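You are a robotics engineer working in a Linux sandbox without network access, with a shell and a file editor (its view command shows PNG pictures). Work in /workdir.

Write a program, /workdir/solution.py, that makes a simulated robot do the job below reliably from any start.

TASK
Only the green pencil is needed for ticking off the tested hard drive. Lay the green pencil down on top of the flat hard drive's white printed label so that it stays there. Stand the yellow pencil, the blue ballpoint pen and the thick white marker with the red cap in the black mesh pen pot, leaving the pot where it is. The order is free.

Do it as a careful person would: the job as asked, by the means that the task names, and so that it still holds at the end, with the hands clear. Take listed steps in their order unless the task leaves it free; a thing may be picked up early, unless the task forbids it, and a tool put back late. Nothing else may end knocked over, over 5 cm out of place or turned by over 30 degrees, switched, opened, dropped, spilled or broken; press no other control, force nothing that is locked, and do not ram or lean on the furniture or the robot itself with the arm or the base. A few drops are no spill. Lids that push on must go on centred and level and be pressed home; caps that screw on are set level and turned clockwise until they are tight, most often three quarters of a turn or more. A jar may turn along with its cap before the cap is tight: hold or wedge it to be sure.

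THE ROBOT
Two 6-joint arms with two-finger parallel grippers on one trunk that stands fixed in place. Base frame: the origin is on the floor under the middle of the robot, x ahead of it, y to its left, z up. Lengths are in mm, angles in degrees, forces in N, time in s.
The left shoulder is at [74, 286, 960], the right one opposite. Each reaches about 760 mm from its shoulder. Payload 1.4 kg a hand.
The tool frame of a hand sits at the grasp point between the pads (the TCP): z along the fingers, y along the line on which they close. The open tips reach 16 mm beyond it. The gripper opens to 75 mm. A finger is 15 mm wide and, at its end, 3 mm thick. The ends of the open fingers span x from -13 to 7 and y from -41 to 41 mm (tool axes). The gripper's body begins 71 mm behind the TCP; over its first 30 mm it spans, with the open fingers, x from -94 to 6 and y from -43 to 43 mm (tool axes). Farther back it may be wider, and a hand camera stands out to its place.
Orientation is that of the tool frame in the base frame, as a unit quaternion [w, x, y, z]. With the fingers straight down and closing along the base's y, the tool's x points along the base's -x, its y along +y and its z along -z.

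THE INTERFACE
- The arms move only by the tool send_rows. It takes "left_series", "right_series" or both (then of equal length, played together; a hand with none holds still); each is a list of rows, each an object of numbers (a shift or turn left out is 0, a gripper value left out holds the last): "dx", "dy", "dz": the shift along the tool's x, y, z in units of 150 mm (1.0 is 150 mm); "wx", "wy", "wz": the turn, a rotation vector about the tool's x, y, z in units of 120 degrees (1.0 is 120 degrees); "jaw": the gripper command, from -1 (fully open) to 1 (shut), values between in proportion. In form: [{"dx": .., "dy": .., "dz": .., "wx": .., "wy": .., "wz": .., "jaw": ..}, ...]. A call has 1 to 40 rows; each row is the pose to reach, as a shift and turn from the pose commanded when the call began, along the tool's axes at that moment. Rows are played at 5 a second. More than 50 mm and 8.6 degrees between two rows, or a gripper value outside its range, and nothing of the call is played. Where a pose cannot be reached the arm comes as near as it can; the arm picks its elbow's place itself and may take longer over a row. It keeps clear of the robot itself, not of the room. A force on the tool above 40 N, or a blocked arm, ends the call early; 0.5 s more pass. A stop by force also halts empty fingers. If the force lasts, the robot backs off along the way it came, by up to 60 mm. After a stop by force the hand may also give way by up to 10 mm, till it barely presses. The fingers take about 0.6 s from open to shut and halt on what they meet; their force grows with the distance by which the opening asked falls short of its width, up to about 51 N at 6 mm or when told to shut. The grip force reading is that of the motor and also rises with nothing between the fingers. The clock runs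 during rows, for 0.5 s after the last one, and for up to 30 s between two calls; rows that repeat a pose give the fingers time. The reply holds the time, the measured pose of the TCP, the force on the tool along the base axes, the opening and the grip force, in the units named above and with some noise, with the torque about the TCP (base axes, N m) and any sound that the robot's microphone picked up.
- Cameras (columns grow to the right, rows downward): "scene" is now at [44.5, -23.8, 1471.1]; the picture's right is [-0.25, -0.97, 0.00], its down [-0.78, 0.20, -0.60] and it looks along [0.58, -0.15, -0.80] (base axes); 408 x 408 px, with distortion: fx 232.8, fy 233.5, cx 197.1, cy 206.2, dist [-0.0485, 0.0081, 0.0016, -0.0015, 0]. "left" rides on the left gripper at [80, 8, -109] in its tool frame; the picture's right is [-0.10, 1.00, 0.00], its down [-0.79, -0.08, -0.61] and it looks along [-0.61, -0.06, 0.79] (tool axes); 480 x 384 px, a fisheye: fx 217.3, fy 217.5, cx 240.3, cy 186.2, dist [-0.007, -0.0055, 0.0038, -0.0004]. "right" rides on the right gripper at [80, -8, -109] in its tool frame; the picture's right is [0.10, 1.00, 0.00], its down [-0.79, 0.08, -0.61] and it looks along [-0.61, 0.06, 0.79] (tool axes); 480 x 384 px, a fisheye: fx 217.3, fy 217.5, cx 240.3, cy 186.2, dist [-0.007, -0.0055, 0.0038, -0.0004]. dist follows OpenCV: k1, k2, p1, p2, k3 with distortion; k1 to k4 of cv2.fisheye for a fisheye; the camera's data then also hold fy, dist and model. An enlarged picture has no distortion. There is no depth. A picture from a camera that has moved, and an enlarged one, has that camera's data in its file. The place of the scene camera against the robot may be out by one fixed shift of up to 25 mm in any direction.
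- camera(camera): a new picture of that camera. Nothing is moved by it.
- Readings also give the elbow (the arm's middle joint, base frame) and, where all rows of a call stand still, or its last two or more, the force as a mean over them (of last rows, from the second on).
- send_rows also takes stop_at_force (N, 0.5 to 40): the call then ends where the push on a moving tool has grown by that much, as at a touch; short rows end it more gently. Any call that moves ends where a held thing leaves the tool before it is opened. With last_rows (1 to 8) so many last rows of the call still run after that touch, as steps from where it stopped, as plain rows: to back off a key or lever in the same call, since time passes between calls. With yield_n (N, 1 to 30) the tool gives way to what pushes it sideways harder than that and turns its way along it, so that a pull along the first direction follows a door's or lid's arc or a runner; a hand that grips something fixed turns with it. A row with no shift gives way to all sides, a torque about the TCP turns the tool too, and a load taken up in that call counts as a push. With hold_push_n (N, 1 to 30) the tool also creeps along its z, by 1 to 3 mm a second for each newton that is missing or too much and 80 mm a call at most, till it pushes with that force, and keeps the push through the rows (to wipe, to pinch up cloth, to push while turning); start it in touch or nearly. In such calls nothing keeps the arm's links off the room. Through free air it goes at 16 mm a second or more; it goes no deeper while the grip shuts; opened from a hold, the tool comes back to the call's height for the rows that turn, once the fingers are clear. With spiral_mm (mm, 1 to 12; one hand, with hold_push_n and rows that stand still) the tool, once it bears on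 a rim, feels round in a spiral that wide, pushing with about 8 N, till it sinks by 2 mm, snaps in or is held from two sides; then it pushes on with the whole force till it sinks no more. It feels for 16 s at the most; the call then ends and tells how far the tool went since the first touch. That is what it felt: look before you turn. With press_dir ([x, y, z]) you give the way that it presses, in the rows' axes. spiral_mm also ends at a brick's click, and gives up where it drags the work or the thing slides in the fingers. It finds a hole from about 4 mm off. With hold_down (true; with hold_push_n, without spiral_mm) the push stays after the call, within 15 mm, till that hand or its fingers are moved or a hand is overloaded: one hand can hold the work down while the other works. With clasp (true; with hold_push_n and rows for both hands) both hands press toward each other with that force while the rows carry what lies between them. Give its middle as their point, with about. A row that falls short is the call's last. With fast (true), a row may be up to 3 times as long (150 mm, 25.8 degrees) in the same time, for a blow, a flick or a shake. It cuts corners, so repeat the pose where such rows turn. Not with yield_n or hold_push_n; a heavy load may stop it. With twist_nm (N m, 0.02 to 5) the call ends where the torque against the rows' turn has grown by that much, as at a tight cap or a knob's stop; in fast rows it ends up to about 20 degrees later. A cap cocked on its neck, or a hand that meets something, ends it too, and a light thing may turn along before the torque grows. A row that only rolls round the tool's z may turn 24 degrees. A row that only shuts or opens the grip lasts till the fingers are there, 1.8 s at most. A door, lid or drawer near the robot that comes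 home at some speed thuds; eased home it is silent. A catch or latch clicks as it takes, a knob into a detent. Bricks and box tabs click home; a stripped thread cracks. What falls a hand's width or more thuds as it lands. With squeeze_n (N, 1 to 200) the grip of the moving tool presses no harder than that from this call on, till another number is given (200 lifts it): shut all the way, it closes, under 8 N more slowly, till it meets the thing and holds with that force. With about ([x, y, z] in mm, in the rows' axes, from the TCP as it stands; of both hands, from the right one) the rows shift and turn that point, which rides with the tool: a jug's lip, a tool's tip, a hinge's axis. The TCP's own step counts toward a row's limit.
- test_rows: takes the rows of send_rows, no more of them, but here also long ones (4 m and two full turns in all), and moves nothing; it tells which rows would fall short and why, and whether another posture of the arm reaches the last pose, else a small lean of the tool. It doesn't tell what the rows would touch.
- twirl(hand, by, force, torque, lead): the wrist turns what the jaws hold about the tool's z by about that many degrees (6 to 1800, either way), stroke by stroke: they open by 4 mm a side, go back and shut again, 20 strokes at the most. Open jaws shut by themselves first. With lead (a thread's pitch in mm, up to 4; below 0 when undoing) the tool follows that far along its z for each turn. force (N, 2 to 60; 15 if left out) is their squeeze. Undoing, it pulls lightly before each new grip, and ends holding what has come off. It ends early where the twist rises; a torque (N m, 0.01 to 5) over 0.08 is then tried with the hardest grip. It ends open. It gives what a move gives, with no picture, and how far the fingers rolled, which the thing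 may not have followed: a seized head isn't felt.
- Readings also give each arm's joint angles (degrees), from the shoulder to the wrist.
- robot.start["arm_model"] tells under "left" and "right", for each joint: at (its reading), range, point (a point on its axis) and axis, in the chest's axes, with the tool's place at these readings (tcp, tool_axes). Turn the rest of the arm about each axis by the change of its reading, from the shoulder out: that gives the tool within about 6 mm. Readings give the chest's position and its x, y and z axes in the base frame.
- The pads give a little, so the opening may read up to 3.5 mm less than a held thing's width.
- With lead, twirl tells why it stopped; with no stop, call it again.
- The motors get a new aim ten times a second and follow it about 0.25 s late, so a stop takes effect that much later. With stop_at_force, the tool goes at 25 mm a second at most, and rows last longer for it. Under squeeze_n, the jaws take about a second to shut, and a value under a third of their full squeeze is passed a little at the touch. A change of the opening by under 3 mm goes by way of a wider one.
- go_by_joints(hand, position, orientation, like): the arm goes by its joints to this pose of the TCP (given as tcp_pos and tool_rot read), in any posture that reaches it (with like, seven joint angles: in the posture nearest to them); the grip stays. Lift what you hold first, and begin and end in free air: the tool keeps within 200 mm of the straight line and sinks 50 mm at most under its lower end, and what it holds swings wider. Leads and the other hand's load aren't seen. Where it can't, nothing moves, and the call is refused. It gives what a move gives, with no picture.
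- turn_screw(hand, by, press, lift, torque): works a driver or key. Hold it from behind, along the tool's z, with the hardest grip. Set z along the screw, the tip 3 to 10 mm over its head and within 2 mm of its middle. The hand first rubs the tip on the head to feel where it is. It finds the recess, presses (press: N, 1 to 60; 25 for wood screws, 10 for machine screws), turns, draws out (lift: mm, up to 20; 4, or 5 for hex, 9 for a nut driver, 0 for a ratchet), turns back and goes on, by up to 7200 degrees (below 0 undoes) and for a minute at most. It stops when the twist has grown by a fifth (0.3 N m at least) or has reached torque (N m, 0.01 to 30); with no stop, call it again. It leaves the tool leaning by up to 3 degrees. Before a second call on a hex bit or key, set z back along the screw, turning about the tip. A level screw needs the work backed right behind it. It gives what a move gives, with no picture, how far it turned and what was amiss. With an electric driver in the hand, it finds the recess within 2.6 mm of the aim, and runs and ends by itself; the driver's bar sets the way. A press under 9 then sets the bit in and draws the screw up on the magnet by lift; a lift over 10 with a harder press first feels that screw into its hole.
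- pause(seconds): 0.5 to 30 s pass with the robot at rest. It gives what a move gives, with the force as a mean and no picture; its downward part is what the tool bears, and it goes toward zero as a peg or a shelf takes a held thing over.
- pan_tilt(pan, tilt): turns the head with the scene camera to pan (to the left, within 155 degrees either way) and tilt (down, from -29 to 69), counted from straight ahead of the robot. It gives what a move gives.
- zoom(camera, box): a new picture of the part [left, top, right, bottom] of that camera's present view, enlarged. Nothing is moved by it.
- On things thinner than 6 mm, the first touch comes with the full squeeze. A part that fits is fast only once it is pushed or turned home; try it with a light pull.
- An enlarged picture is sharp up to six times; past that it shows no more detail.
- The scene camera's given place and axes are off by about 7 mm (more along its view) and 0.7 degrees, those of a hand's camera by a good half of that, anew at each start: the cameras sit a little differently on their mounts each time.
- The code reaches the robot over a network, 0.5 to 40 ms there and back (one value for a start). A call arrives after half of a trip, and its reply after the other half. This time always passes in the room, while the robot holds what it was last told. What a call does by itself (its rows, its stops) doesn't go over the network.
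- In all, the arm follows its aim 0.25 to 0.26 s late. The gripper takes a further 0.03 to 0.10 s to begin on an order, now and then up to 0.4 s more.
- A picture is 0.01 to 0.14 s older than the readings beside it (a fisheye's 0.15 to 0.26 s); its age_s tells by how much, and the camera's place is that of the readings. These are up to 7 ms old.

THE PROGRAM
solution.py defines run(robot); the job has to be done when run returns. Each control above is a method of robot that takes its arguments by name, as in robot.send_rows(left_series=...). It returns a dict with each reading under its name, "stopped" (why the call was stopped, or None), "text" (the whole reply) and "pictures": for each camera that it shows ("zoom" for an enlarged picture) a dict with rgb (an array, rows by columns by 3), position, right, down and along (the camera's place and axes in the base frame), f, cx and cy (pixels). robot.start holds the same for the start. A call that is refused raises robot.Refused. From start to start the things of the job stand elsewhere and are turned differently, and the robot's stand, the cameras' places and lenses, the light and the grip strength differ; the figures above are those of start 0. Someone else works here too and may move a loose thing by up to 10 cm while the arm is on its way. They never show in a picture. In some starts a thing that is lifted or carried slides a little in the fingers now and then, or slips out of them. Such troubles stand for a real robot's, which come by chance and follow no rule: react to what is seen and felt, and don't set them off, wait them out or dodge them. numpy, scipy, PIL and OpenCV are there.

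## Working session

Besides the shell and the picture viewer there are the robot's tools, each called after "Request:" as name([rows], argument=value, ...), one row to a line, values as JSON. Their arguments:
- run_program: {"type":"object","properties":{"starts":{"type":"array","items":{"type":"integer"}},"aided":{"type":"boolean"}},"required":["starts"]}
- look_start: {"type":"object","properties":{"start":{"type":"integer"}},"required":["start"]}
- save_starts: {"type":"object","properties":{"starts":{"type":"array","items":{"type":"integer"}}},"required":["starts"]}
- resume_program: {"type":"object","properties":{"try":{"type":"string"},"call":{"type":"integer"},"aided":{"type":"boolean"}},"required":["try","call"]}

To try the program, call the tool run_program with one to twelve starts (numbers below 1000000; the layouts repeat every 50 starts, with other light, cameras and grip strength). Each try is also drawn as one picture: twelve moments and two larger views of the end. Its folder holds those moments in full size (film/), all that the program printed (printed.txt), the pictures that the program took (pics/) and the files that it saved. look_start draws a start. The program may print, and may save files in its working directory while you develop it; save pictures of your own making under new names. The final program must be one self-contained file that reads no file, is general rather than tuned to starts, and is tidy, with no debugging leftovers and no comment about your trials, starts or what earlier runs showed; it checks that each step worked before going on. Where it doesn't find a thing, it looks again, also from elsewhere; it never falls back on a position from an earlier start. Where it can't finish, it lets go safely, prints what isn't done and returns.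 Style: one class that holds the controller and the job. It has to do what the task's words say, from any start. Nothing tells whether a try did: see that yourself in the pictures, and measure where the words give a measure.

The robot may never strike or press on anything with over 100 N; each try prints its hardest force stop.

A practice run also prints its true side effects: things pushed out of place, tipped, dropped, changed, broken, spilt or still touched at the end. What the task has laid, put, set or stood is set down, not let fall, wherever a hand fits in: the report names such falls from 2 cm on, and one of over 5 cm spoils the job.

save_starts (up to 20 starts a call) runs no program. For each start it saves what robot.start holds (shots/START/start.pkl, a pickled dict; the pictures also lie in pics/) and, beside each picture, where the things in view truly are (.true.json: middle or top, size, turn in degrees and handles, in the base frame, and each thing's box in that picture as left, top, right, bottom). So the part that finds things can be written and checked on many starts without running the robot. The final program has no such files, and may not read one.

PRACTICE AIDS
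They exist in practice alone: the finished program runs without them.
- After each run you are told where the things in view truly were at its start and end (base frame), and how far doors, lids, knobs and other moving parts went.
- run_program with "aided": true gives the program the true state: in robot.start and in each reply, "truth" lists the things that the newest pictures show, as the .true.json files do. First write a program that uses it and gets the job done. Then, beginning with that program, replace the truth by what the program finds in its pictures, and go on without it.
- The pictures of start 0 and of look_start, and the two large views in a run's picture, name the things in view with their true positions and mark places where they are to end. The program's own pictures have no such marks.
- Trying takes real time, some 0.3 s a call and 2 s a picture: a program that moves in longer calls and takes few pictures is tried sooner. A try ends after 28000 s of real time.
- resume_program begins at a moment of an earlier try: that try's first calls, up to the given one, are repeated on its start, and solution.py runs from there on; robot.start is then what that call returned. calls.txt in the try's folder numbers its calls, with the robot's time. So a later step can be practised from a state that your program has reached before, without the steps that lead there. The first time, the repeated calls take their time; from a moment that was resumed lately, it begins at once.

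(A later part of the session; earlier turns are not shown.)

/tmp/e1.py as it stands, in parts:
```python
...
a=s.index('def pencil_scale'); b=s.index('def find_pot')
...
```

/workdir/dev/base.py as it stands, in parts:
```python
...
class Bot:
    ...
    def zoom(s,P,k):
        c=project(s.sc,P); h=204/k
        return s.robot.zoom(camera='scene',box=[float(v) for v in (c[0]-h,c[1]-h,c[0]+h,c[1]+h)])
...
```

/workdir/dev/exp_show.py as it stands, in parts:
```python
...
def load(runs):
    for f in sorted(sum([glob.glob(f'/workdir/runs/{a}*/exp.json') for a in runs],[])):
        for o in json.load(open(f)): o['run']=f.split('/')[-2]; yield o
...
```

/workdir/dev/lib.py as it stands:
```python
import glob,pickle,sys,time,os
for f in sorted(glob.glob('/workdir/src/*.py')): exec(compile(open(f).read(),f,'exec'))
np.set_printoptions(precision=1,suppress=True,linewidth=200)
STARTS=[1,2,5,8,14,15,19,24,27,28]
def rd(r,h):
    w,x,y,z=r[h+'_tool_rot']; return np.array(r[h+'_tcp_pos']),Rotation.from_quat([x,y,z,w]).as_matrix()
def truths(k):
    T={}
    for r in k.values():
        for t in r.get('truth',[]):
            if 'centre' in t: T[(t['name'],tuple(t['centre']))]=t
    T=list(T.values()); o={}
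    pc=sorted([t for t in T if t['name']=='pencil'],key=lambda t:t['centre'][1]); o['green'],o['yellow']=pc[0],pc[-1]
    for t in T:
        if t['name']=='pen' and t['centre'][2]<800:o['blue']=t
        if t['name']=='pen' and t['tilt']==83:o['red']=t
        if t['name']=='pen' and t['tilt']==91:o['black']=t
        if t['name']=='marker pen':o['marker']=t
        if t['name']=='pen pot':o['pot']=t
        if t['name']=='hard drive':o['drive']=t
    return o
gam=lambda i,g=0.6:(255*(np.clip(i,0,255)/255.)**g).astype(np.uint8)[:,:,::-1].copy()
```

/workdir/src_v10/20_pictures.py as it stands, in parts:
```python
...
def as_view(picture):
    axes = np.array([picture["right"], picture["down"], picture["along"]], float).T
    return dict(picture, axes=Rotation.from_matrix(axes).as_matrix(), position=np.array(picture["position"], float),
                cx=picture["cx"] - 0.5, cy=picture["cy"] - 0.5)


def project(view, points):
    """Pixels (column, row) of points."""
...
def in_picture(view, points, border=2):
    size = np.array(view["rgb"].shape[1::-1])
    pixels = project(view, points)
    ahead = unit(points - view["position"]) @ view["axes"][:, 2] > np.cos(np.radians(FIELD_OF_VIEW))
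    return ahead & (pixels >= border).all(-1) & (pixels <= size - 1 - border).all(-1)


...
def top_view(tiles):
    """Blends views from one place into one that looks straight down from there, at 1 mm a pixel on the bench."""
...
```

```bash
cd /workdir; cat > dev/t_end.py <<'E'
exec(open('dev/lib.py').read())
import json
def pic(f):
    d=json.load(open(f[:-4]+'.json')); d['rgb']=cv2.imread(f)[:,:,::-1].copy(); return as_view(d)
rows=[]
for arg in sys.argv[1:]:
    run,px,py,dx,dy=arg.split(','); pot=np.array([float(px),float(py),850]); dr=np.array([float(dx),float(dy),770])
    fs=sorted(glob.glob(f'runs/{run}/pics/*zoom.png')); Z=[pic(f) for f in fs[-45:]]
    near=[v for v in Z if v['position'][2]<1300 and in_picture(v,pot[None])[0]][-2:]
    ims=[cv2.resize(gam(v['rgb'],.7),(int(400*v['rgb'].shape[1]/v['rgb'].shape[0]),400))[:,:400] for v in near]
    last=[]
    for v in Z[::-1]:
        if v['position'][2]<1300 or len(last)>=10: break
        last.append(v)
    m=top_view(last)
    for p in (pot,dr):
        c=project(m,p).astype(int); im=np.pad(gam(m['rgb'],.7),((130,130),(130,130),(0,0)))[c[1]:c[1]+260,c[0]:c[0]+260][::-1,::-1]; ims.append(cv2.resize(im,(400,400),interpolation=cv2.INTER_CUBIC))
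    rows.append(np.hstack(ims))
w=max(r.shape[1] for r in rows); cv2.imwrite('/tmp/a.png',np.vstack([np.pad(r,((0,0),(0,w-r.shape[1]),(0,0))) for r in rows]))
E
python3 dev/t_end.py 051_start41,610,209,506,-185 051_start43,625,86,633,-179 051_start40,656,125,631,-141
```

```text
(no output)
```

View /tmp/a.png

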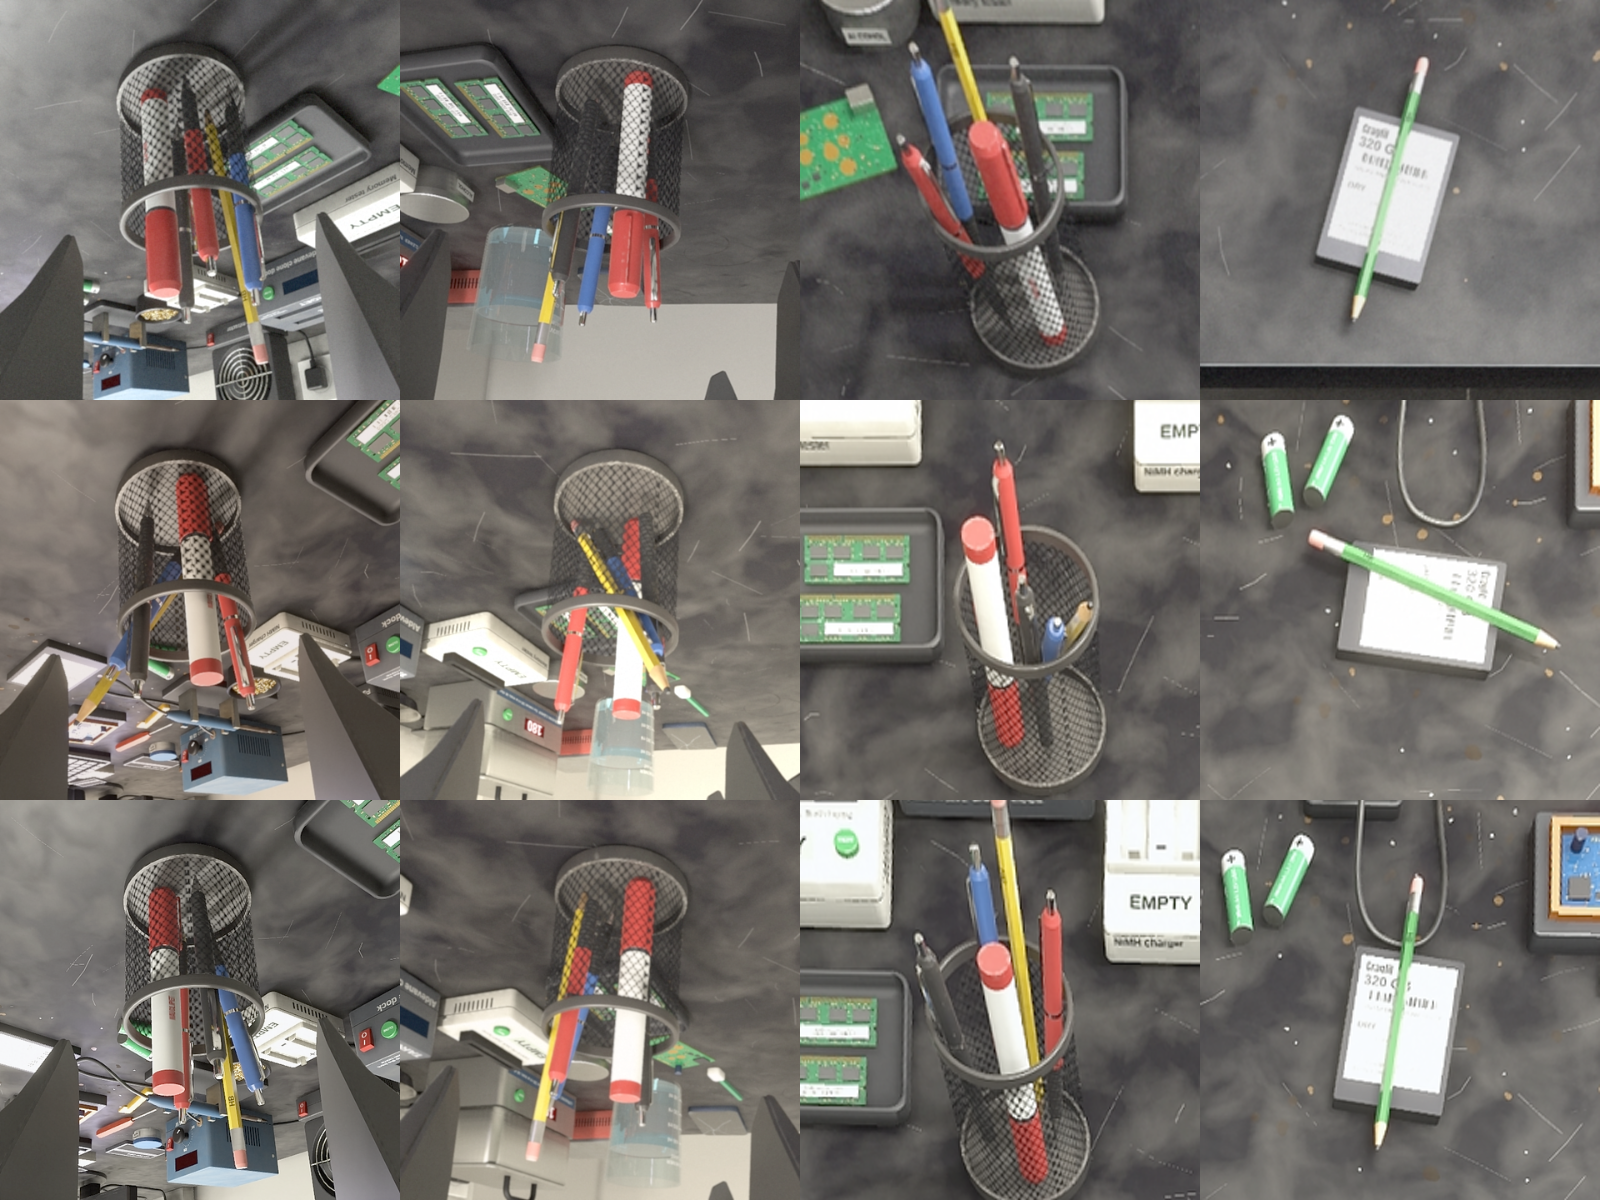

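Request:
run_program(starts=[45,46,47,48,49])

```text
start 45: the program ran to its end; ended at 713 s after 450 calls; force stops 0; side effects: none; picture: runs/052_start45/film.png
truly, at the start (base frame, mm): pencil middle [449.0, -295.0, 764.0], turned 167.0 degrees; hard drive middle [434.0, -169.0, 764.0], turned -70.0 degrees; pencil middle [462.0, 123.0, 764.0], turned -39.0 degrees; pot of pens top [478.0, -18.0, 764.0], turned 161.0 degrees; pen middle [367.0, 5.0, 765.0], turned 90.0 degrees; marker pen middle [487.0, 344.0, 769.0], turned 143.0 degrees; pen middle [471.0, 10.0, 835.0], turned -79.0 degrees; laptop fan wheel middle [449.0, -654.0, 785.0], turned to 0.0 degrees (shut 0.0, open 360.0); pen middle [483.0, -46.0, 835.0], turned 97.0 degrees; pen pot middle [478.0, -18.0, 809.0], turned 161.0 degrees; solder reel middle [588.0, -568.0, 793.0], turned -90.0 degrees; memory module middle [443.0, -790.0, 782.0], turned -96.0 degrees; memory module middle [453.0, -791.0, 786.0], turned -96.0 degrees; dust brush middle [624.0, -392.0, 765.0], turned 90.0 degrees; drive caddy middle [566.0, -694.0, 785.0], turned -96.0 degrees; card reader middle [626.0, -590.0, 764.0], turned 77.0 degrees
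truly, at the end (base frame, mm): pencil middle [435.0, -169.0, 772.0], turned 110.0 degrees; hard drive middle [433.0, -169.0, 764.0], turned -70.0 degrees; pencil middle [500.0, 5.0, 850.0], turned -111.0 degrees; pen middle [502.0, -24.0, 832.0], turned 149.0 degrees; marker pen middle [459.0, -23.0, 831.0], turned 10.0 degrees; solder reel middle [588.0, -568.0, 793.0], turned -90.0 degrees; caddy screw middle [542.0, -632.0, 790.0], turned to 0.0 degrees (shut 0.0, open 720.0); dust brush middle [624.0, -392.0, 765.0], turned 90.0 degrees; laptop fan wheel middle [449.0, -654.0, 785.0], turned to 0.0 degrees (shut 0.0, open 360.0); caddy screw middle [605.0, -639.0, 790.0], turned to 0.0 degrees (shut 0.0, open 720.0); cleaning swab middle [635.0, 462.0, 763.0], turned -87.0 degrees; flux remover beaker middle [735.0, 452.0, 823.0], turned -90.0 degrees; card reader middle [626.0, -590.0, 764.0], turned 77.0 degrees; space key middle [661.0, -584.0, 776.0], slid to -0.0 (shut 0.0, open 3.0)
truly, parts that move: laptop fan wheel turns from 0 (shut) to 360 (open) degrees: 0 at the start, 0 to 0 on the way, 0 at the end; laptop lid turns from 0 (shut) to 130 (open) degrees: -0 at the start, -0 to -0 on the way, -0 at the end; first control key slides from 0 (shut) to 3 (open) mm: -0 at the start, -0 to -0 on the way, -0 at the end; space key slides from 0 (shut) to 3 (open) mm: -0 at the start, -0 to -0 on the way, -0 at the end; caddy screw turns from 0 (shut) to 720 (open) degrees: 0 at the start, 0 to 0 on the way, 0 at the end; caddy screw turns from 0 (shut) to 720 (open) degrees: 0 at the start, 0 to 0 on the way, 0 at the end; menu key slides from 0 (shut) to 3 (open) mm: -0 at the start, -0 to -0 on the way, -0 at the end; alt key slides from 0 (shut) to 3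 (open) mm: -0 at the start, -0 to -0 on the way, -0 at the end
Trying again: the left hand has lost the blue ballpoint pen
Trying again: the left hand has missed the blue ballpoint pen
Trying again: the left hand has missed the blue ballpoint pen
Done.

start 46: the program ran to its end; ended at 651 s after 410 calls; force stops 0; side effects: none; picture: runs/052_start46/film.png
truly, at the start (base frame, mm): pencil middle [495.0, -102.0, 764.0], turned -6.0 degrees; hard drive middle [528.0, -207.0, 764.0], turned -88.0 degrees; pencil middle [439.0, 92.0, 764.0], turned -113.0 degrees; pot of pens top [595.0, 134.0, 764.0], turned -88.0 degrees; pen middle [625.0, -64.0, 765.0], turned -99.0 degrees; marker pen middle [479.0, 252.0, 769.0], turned -34.0 degrees; laptop fan wheel middle [499.0, -654.0, 785.0], turned to 0.0 degrees (shut 0.0, open 360.0); pen middle [571.0, 118.0, 835.0], turned 32.0 degrees; pen pot middle [595.0, 134.0, 809.0], turned -88.0 degrees; pen middle [619.0, 148.0, 835.0], turned -152.0 degrees; solder reel middle [638.0, -568.0, 793.0], turned -90.0 degrees; memory module middle [493.0, -790.0, 782.0], turned -96.0 degrees; memory module middle [503.0, -791.0, 786.0], turned -96.0 degrees; drive caddy middle [616.0, -694.0, 785.0], turned -96.0 degrees; laptop lid middle [534.0, -784.0, 764.0], turned to -0.0 degrees (shut 0.0, open 130.0); laptop middle [533.0, -784.0, 780.0], turned -96.0 degrees
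truly, at the end (base frame, mm): pencil middle [528.0, -211.0, 772.0], turned 69.0 degrees; hard drive middle [527.0, -206.0, 764.0], turned -88.0 degrees; pencil middle [596.0, 102.0, 849.0], turned 83.0 degrees; pot of pens top [595.0, 134.0, 764.0], turned -88.0 degrees; pen middle [617.0, 125.0, 833.0], turned 160.0 degrees; marker pen middle [594.0, 151.0, 831.0], turned -111.0 degrees; battery lock slider middle [459.0, -631.0, 791.0], slid to 0.0 (shut 0.0, open 3.0)
truly, parts that move: laptop fan wheel turns from 0 (shut) to 360 (open) degrees: 0 at the start, 0 to 0 on the way, 0 at the end; laptop lid turns from 0 (shut) to 130 (open) degrees: -0 at the start, -0 to -0 on the way, -0 at the end; memory test key slides from 0 (shut) to 2 (open) mm: -0 at the start, -0 to -0 on the way, -0 at the end; brass wool slides from 0 (shut) to 11 (open) mm: -0 at the start, -0 to -0 on the way, -0 at the end; battery lock slider slides from 0 (shut) to 3 (open) mm: 0 at the start, 0 to 0 on the way, 0 at the end; space key slides from 0 (shut) to 3 (open) mm: -0 at the start, -0 to -0 on the way, -0 at the end; first control key slides from 0 (shut) to 3 (open) mm: -0 at the start, -0 to -0 on the way, -0 at the end; caps lock key slides from 0 (shut) to 3 (open) mm: -0 at the start, -0 to -0 on the way, -0 at the end
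Trying again: the right hand has lost the blue ballpoint pen
Done.

start 47: the program ran to its end; ended at 498 s after 324 calls; force stops 0; side effects: none; picture: runs/052_start47/film.png
truly, at the start (base frame, mm): pencil middle [439.0, -163.0, 764.0], turned -100.0 degrees; hard drive middle [550.0, -241.0, 764.0], turned 62.0 degrees; pencil middle [426.0, 75.0, 764.0], turned -87.0 degrees; pot of pens top [546.0, 101.0, 764.0], turned -59.0 degrees; pen middle [639.0, -45.0, 765.0], turned 173.0 degrees; marker pen middle [489.0, 223.0, 769.0], turned -158.0 degrees; pen middle [533.0, 75.0, 835.0], turned 61.0 degrees; pen middle [560.0, 125.0, 835.0], turned -123.0 degrees; pen pot middle [546.0, 101.0, 809.0], turned -59.0 degrees
truly, at the end (base frame, mm): pencil middle [548.0, -239.0, 772.0], turned 77.0 degrees; hard drive middle [550.0, -241.0, 764.0], turned 62.0 degrees; pencil middle [562.0, 73.0, 849.0], turned 90.0 degrees; pot of pens top [546.0, 101.0, 764.0], turned -59.0 degrees; pen middle [570.0, 101.0, 833.0], turned -172.0 degrees; marker pen middle [530.0, 110.0, 831.0], turned -71.0 degrees; solder reel middle [638.0, -568.0, 793.0], turned -90.0 degrees; caddy screw middle [592.0, -632.0, 790.0], turned to 0.0 degrees (shut 0.0, open 720.0); laptop fan wheel middle [499.0, -654.0, 785.0], turned to 0.0 degrees (shut 0.0, open 360.0); dust brush middle [674.0, -392.0, 765.0], turned 90.0 degrees; cleaning swab middle [685.0, 462.0, 763.0], turned -87.0 degrees
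truly, parts that move: laptop fan wheel turns from 0 (shut) to 360 (open) degrees: 0 at the start, 0 to 0 on the way, 0 at the end; caddy screw turns from 0 (shut) to 720 (open) degrees: 0 at the start, 0 to 0 on the way, 0 at the end; memory test key slides from 0 (shut) to 2 (open) mm: -0 at the start, -0 to -0 on the way, -0 at the end; brass wool slides from 0 (shut) to 11 (open) mm: -0 at the start, -0 to -0 on the way, -0 at the end; first control key slides from 0 (shut) to 3 (open) mm: -0 at the start, -0 to -0 on the way, -0 at the end; menu key slides from 0 (shut) to 3 (open) mm: -0 at the start, -0 to -0 on the way, -0 at the end; first shift key slides from 0 (shut) to 3 (open) mm: -0 at the start, -0 to -0 on the way, -0 at the end; alt key slides from 0 (shut) to 3 (open) mm: -0 at the start, -0 to -0 on the way, -0 at the end
Done.

start 48: the program ran to its end; ended at 744 s after 481 calls; force stops 0; side effects: none; picture: runs/052_start48/film.png
truly, at the start (base frame, mm): pencil middle [480.0, -232.0, 764.0], turned -76.0 degrees; hard drive middle [619.0, -131.0, 764.0], turned -109.0 degrees; pencil middle [423.0, 80.0, 764.0], turned 72.0 degrees; pot of pens top [559.0, 182.0, 764.0], turned 60.0 degrees; pen middle [545.0, 46.0, 765.0], turned -150.0 degrees; marker pen middle [495.0, 328.0, 769.0], turned 41.0 degrees; pen middle [531.0, 183.0, 835.0], turned -4.0 degrees; laptop fan wheel middle [499.0, -604.0, 785.0], turned to 0.0 degrees (shut 0.0, open 360.0); pen pot middle [559.0, 182.0, 809.0], turned 60.0 degrees; pen middle [588.0, 183.0, 835.0], turned -180.0 degrees; solder reel middle [638.0, -518.0, 793.0], turned -90.0 degrees; memory module middle [493.0, -740.0, 782.0], turned -96.0 degrees; memory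 module middle [503.0, -741.0, 786.0], turned -96.0 degrees; drive caddy middle [616.0, -644.0, 785.0], turned -96.0 degrees; laptop lid middle [534.0, -734.0, 764.0], turned to -0.0 degrees (shut 0.0, open 130.0); laptop middle [533.0, -734.0, 780.0], turned -96.0 degrees
truly, at the end (base frame, mm): pencil middle [620.0, -136.0, 772.0], turned -48.0 degrees; hard drive middle [619.0, -132.0, 764.0], turned -109.0 degrees; pencil middle [578.0, 207.0, 850.0], turned 65.0 degrees; pot of pens top [559.0, 182.0, 764.0], turned 60.0 degrees; pen middle [549.0, 202.0, 832.0], turned -56.0 degrees; marker pen middle [559.0, 159.0, 831.0], turned 61.0 degrees; battery lock slider middle [459.0, -581.0, 791.0], slid to 0.0 (shut 0.0, open 3.0); laptop fan wheel middle [499.0, -604.0, 785.0], turned to 0.0 degrees (shut 0.0, open 360.0); caddy screw middle [592.0, -582.0, 790.0], turned to 0.0 degrees (shut 0.0, open 720.0); solder reel middle [638.0, -518.0, 793.0], turned -90.0 degrees; pen middle [531.0, 183.0, 835.0], turned -4.0 degrees; pen middle [588.0, 183.0, 834.0], turned 180.0 degrees; drive caddy middle [616.0, -644.0, 785.0], turned -96.0 degrees; card reader middle [676.0, -540.0, 764.0], turned 77.0 degrees; dust brush middle [674.0, -342.0, 765.0], turned 90.0 degrees; space key middle [711.0, -534.0, 776.0], slid to -0.0 (shut 0.0, open 3.0)
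truly, parts that move: laptop fan wheel turns from 0 (shut) to 360 (open) degrees: 0 at the start, 0 to 0 on the way, 0 at the end; laptop lid turns from 0 (shut) to 130 (open) degrees: -0 at the start, -0 to -0 on the way, -0 at the end; space key slides from 0 (shut) to 3 (open) mm: -0 at the start, -0 to -0 on the way, -0 at the end; first control key slides from 0 (shut) to 3 (open) mm: -0 at the start, -0 to -0 on the way, -0 at the end; menu key slides from 0 (shut) to 3 (open) mm: -0 at the start, -0 to -0 on the way, -0 at the end; battery lock slider slides from 0 (shut) to 3 (open) mm: 0 at the start, 0 to 0 on the way, 0 at the end; caddy screw turns from 0 (shut) to 720 (open) degrees: 0 at the start, 0 to 0 on the way, 0 at the end; caddy screw turns from 0 (shut) to 720 (open) degrees: 0 at the start, 0 to 0 on the way, 0 at the end
Done.

start 49: the program ran to its end; ended at 507 s after 335 calls; force stops 0; side effects: none; picture: runs/052_start49/film.png
truly, at the start (base frame, mm): pencil middle [435.0, -151.0, 764.0], turned 78.0 degrees; hard drive middle [536.0, -194.0, 764.0], turned -51.0 degrees; pencil middle [498.0, 40.0, 764.0], turned 90.0 degrees; pot of pens top [611.0, 45.0, 764.0], turned 123.0 degrees; pen middle [590.0, -103.0, 765.0], turned 3.0 degrees; marker pen middle [472.0, 203.0, 769.0], turned 12.0 degrees; pen middle [597.0, 20.0, 835.0], turned 59.0 degrees; pen middle [623.0, 71.0, 835.0], turned -117.0 degrees; pen pot middle [611.0, 45.0, 809.0], turned 123.0 degrees
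truly, at the end (base frame, mm): pencil middle [540.0, -199.0, 772.0], turned -51.0 degrees; hard drive middle [535.0, -195.0, 764.0], turned -51.0 degrees; pencil middle [593.0, 71.0, 849.0], turned 150.0 degrees; pot of pens top [612.0, 45.0, 764.0], turned 123.0 degrees; pen middle [630.0, 31.0, 833.0], turned 141.0 degrees; marker pen middle [594.0, 51.0, 831.0], turned -51.0 degrees; battery lock slider middle [459.0, -631.0, 791.0], slid to 0.0 (shut 0.0, open 3.0); solder reel middle [638.0, -568.0, 793.0], turned -90.0 degrees; caddy screw middle [592.0, -632.0, 790.0], turned to 0.0 degrees (shut 0.0, open 720.0); laptop fan wheel middle [499.0, -654.0, 785.0], turned to 0.0 degrees (shut 0.0, open 360.0); dust brush middle [674.0, -392.0, 765.0], turned 90.0 degrees
truly, parts that move: laptop fan wheel turns from 0 (shut) to 360 (open) degrees: 0 at the start, 0 to 0 on the way, 0 at the end; first control key slides from 0 (shut) to 3 (open) mm: -0 at the start, -0 to -0 on the way, -0 at the end; alt key slides from 0 (shut) to 3 (open) mm: -0 at the start, -0 to -0 on the way, -0 at the end; battery lock slider slides from 0 (shut) to 3 (open) mm: 0 at the start, 0 to 0 on the way, 0 at the end; caddy screw turns from 0 (shut) to 720 (open) degrees: 0 at the start, 0 to 0 on the way, 0 at the end; caddy screw turns from 0 (shut) to 720 (open) degrees: 0 at the start, 0 to 0 on the way, 0 at the end; menu key slides from 0 (shut) to 3 (open) mm: -0 at the start, -0 to -0 on the way, -0 at the end; caddy screw turns from 0 (shut) to 720 (open) degrees: 0 at the start, 0 to 0 on the way, 0 at the end
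Done.
```

```bash
cd /workdir; python3 dev/t_end.py 052_start45,478,-18,433,-169 052_start46,595,134,527,-206 052_start47,546,101,550,-241 052_start48,559,182,619,-132 052_start49,612,45,535,-195 051_start42,492,204,626,-45 051_start44,647,7,562,-349; python3 - <<'E'
import cv2, numpy as np
a=cv2.imread('/tmp/a.png'); rows=[a[i*400:(i+1)*400,400:] for i in range(7)]+[np.zeros((400,1200,3),np.uint8)]
g=np.hstack([np.vstack(rows[:4]),np.vstack(rows[4:])]); cv2.imwrite('/tmp/a.png',cv2.resize(g,None,fx=.75,fy=.75,interpolation=cv2.INTER_AREA))
E
cmp solution.py runs/052_start49/solution.py && cmp solution.py runs/051_start40/solution.py && echo same
```

```text
same
```

View /tmp/a.png

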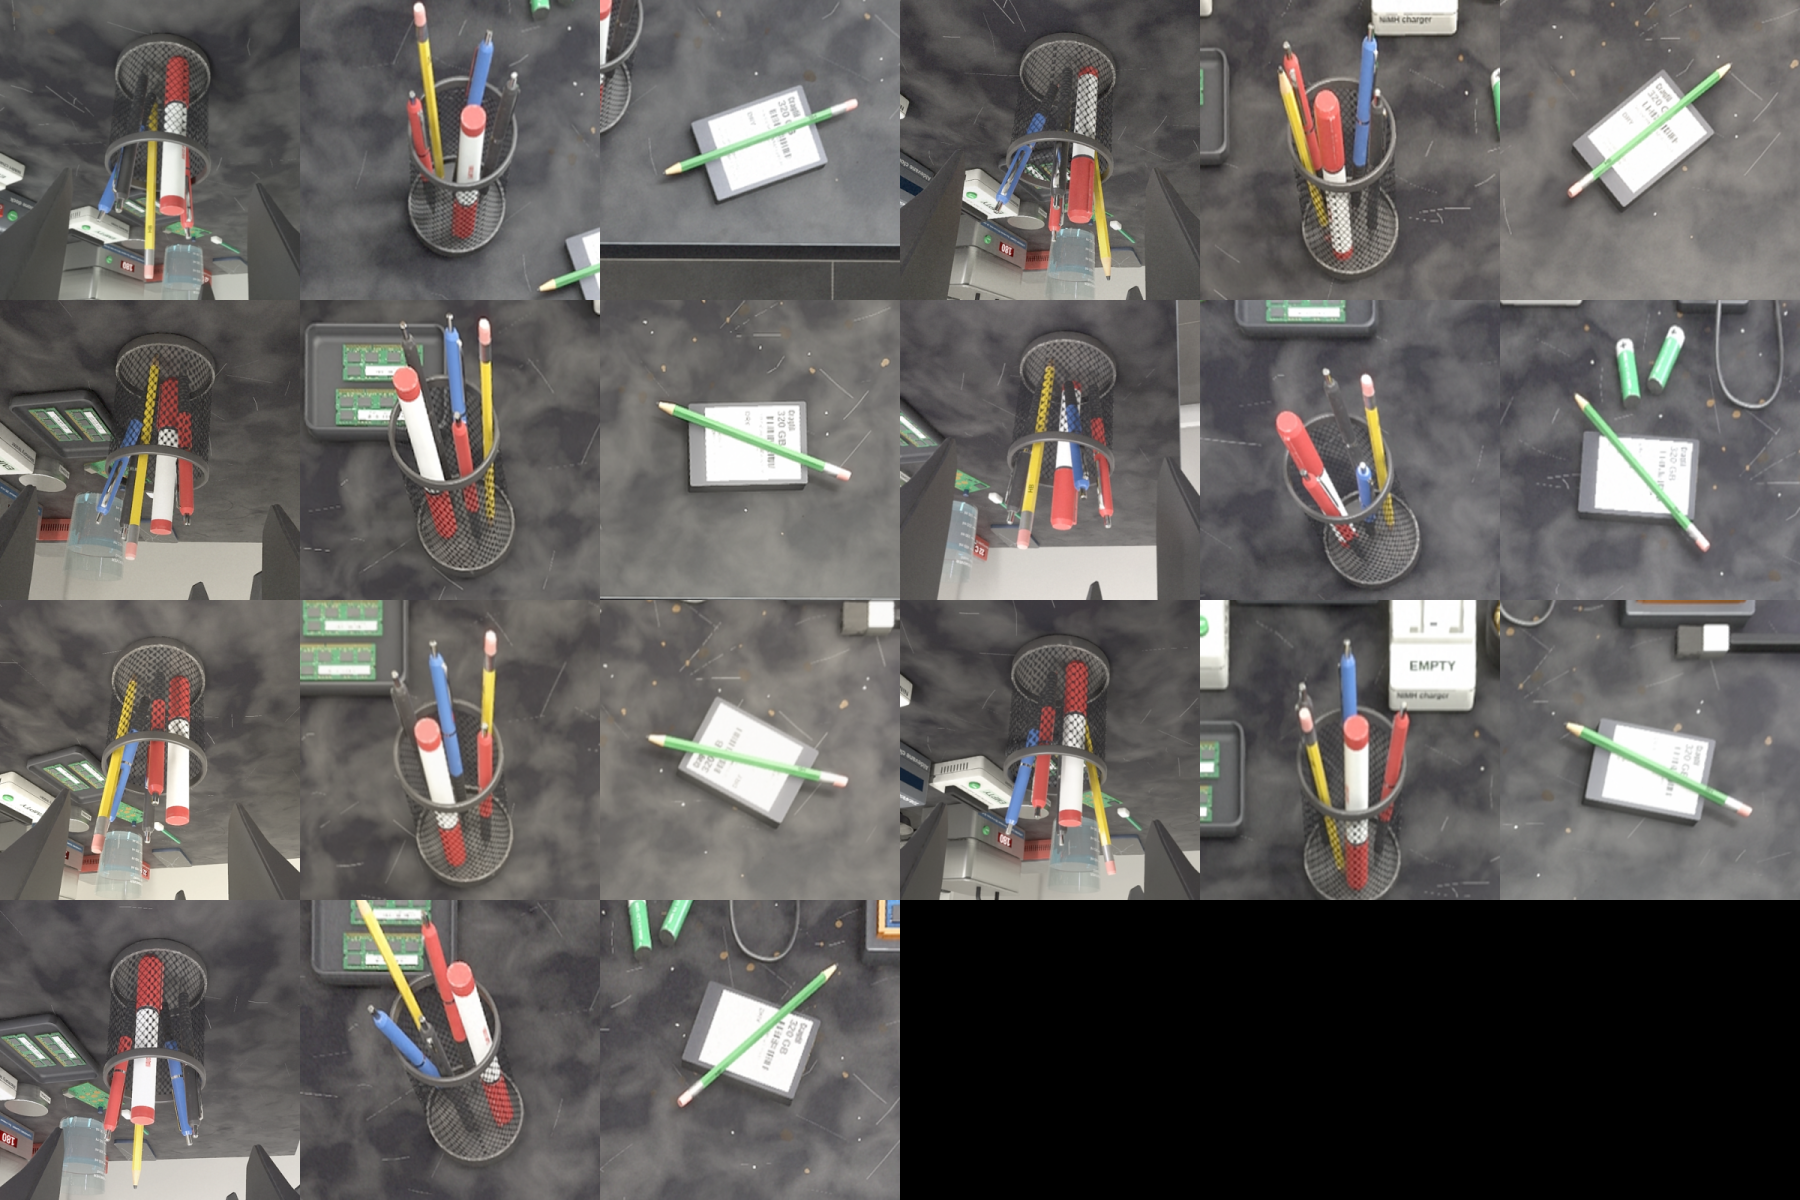

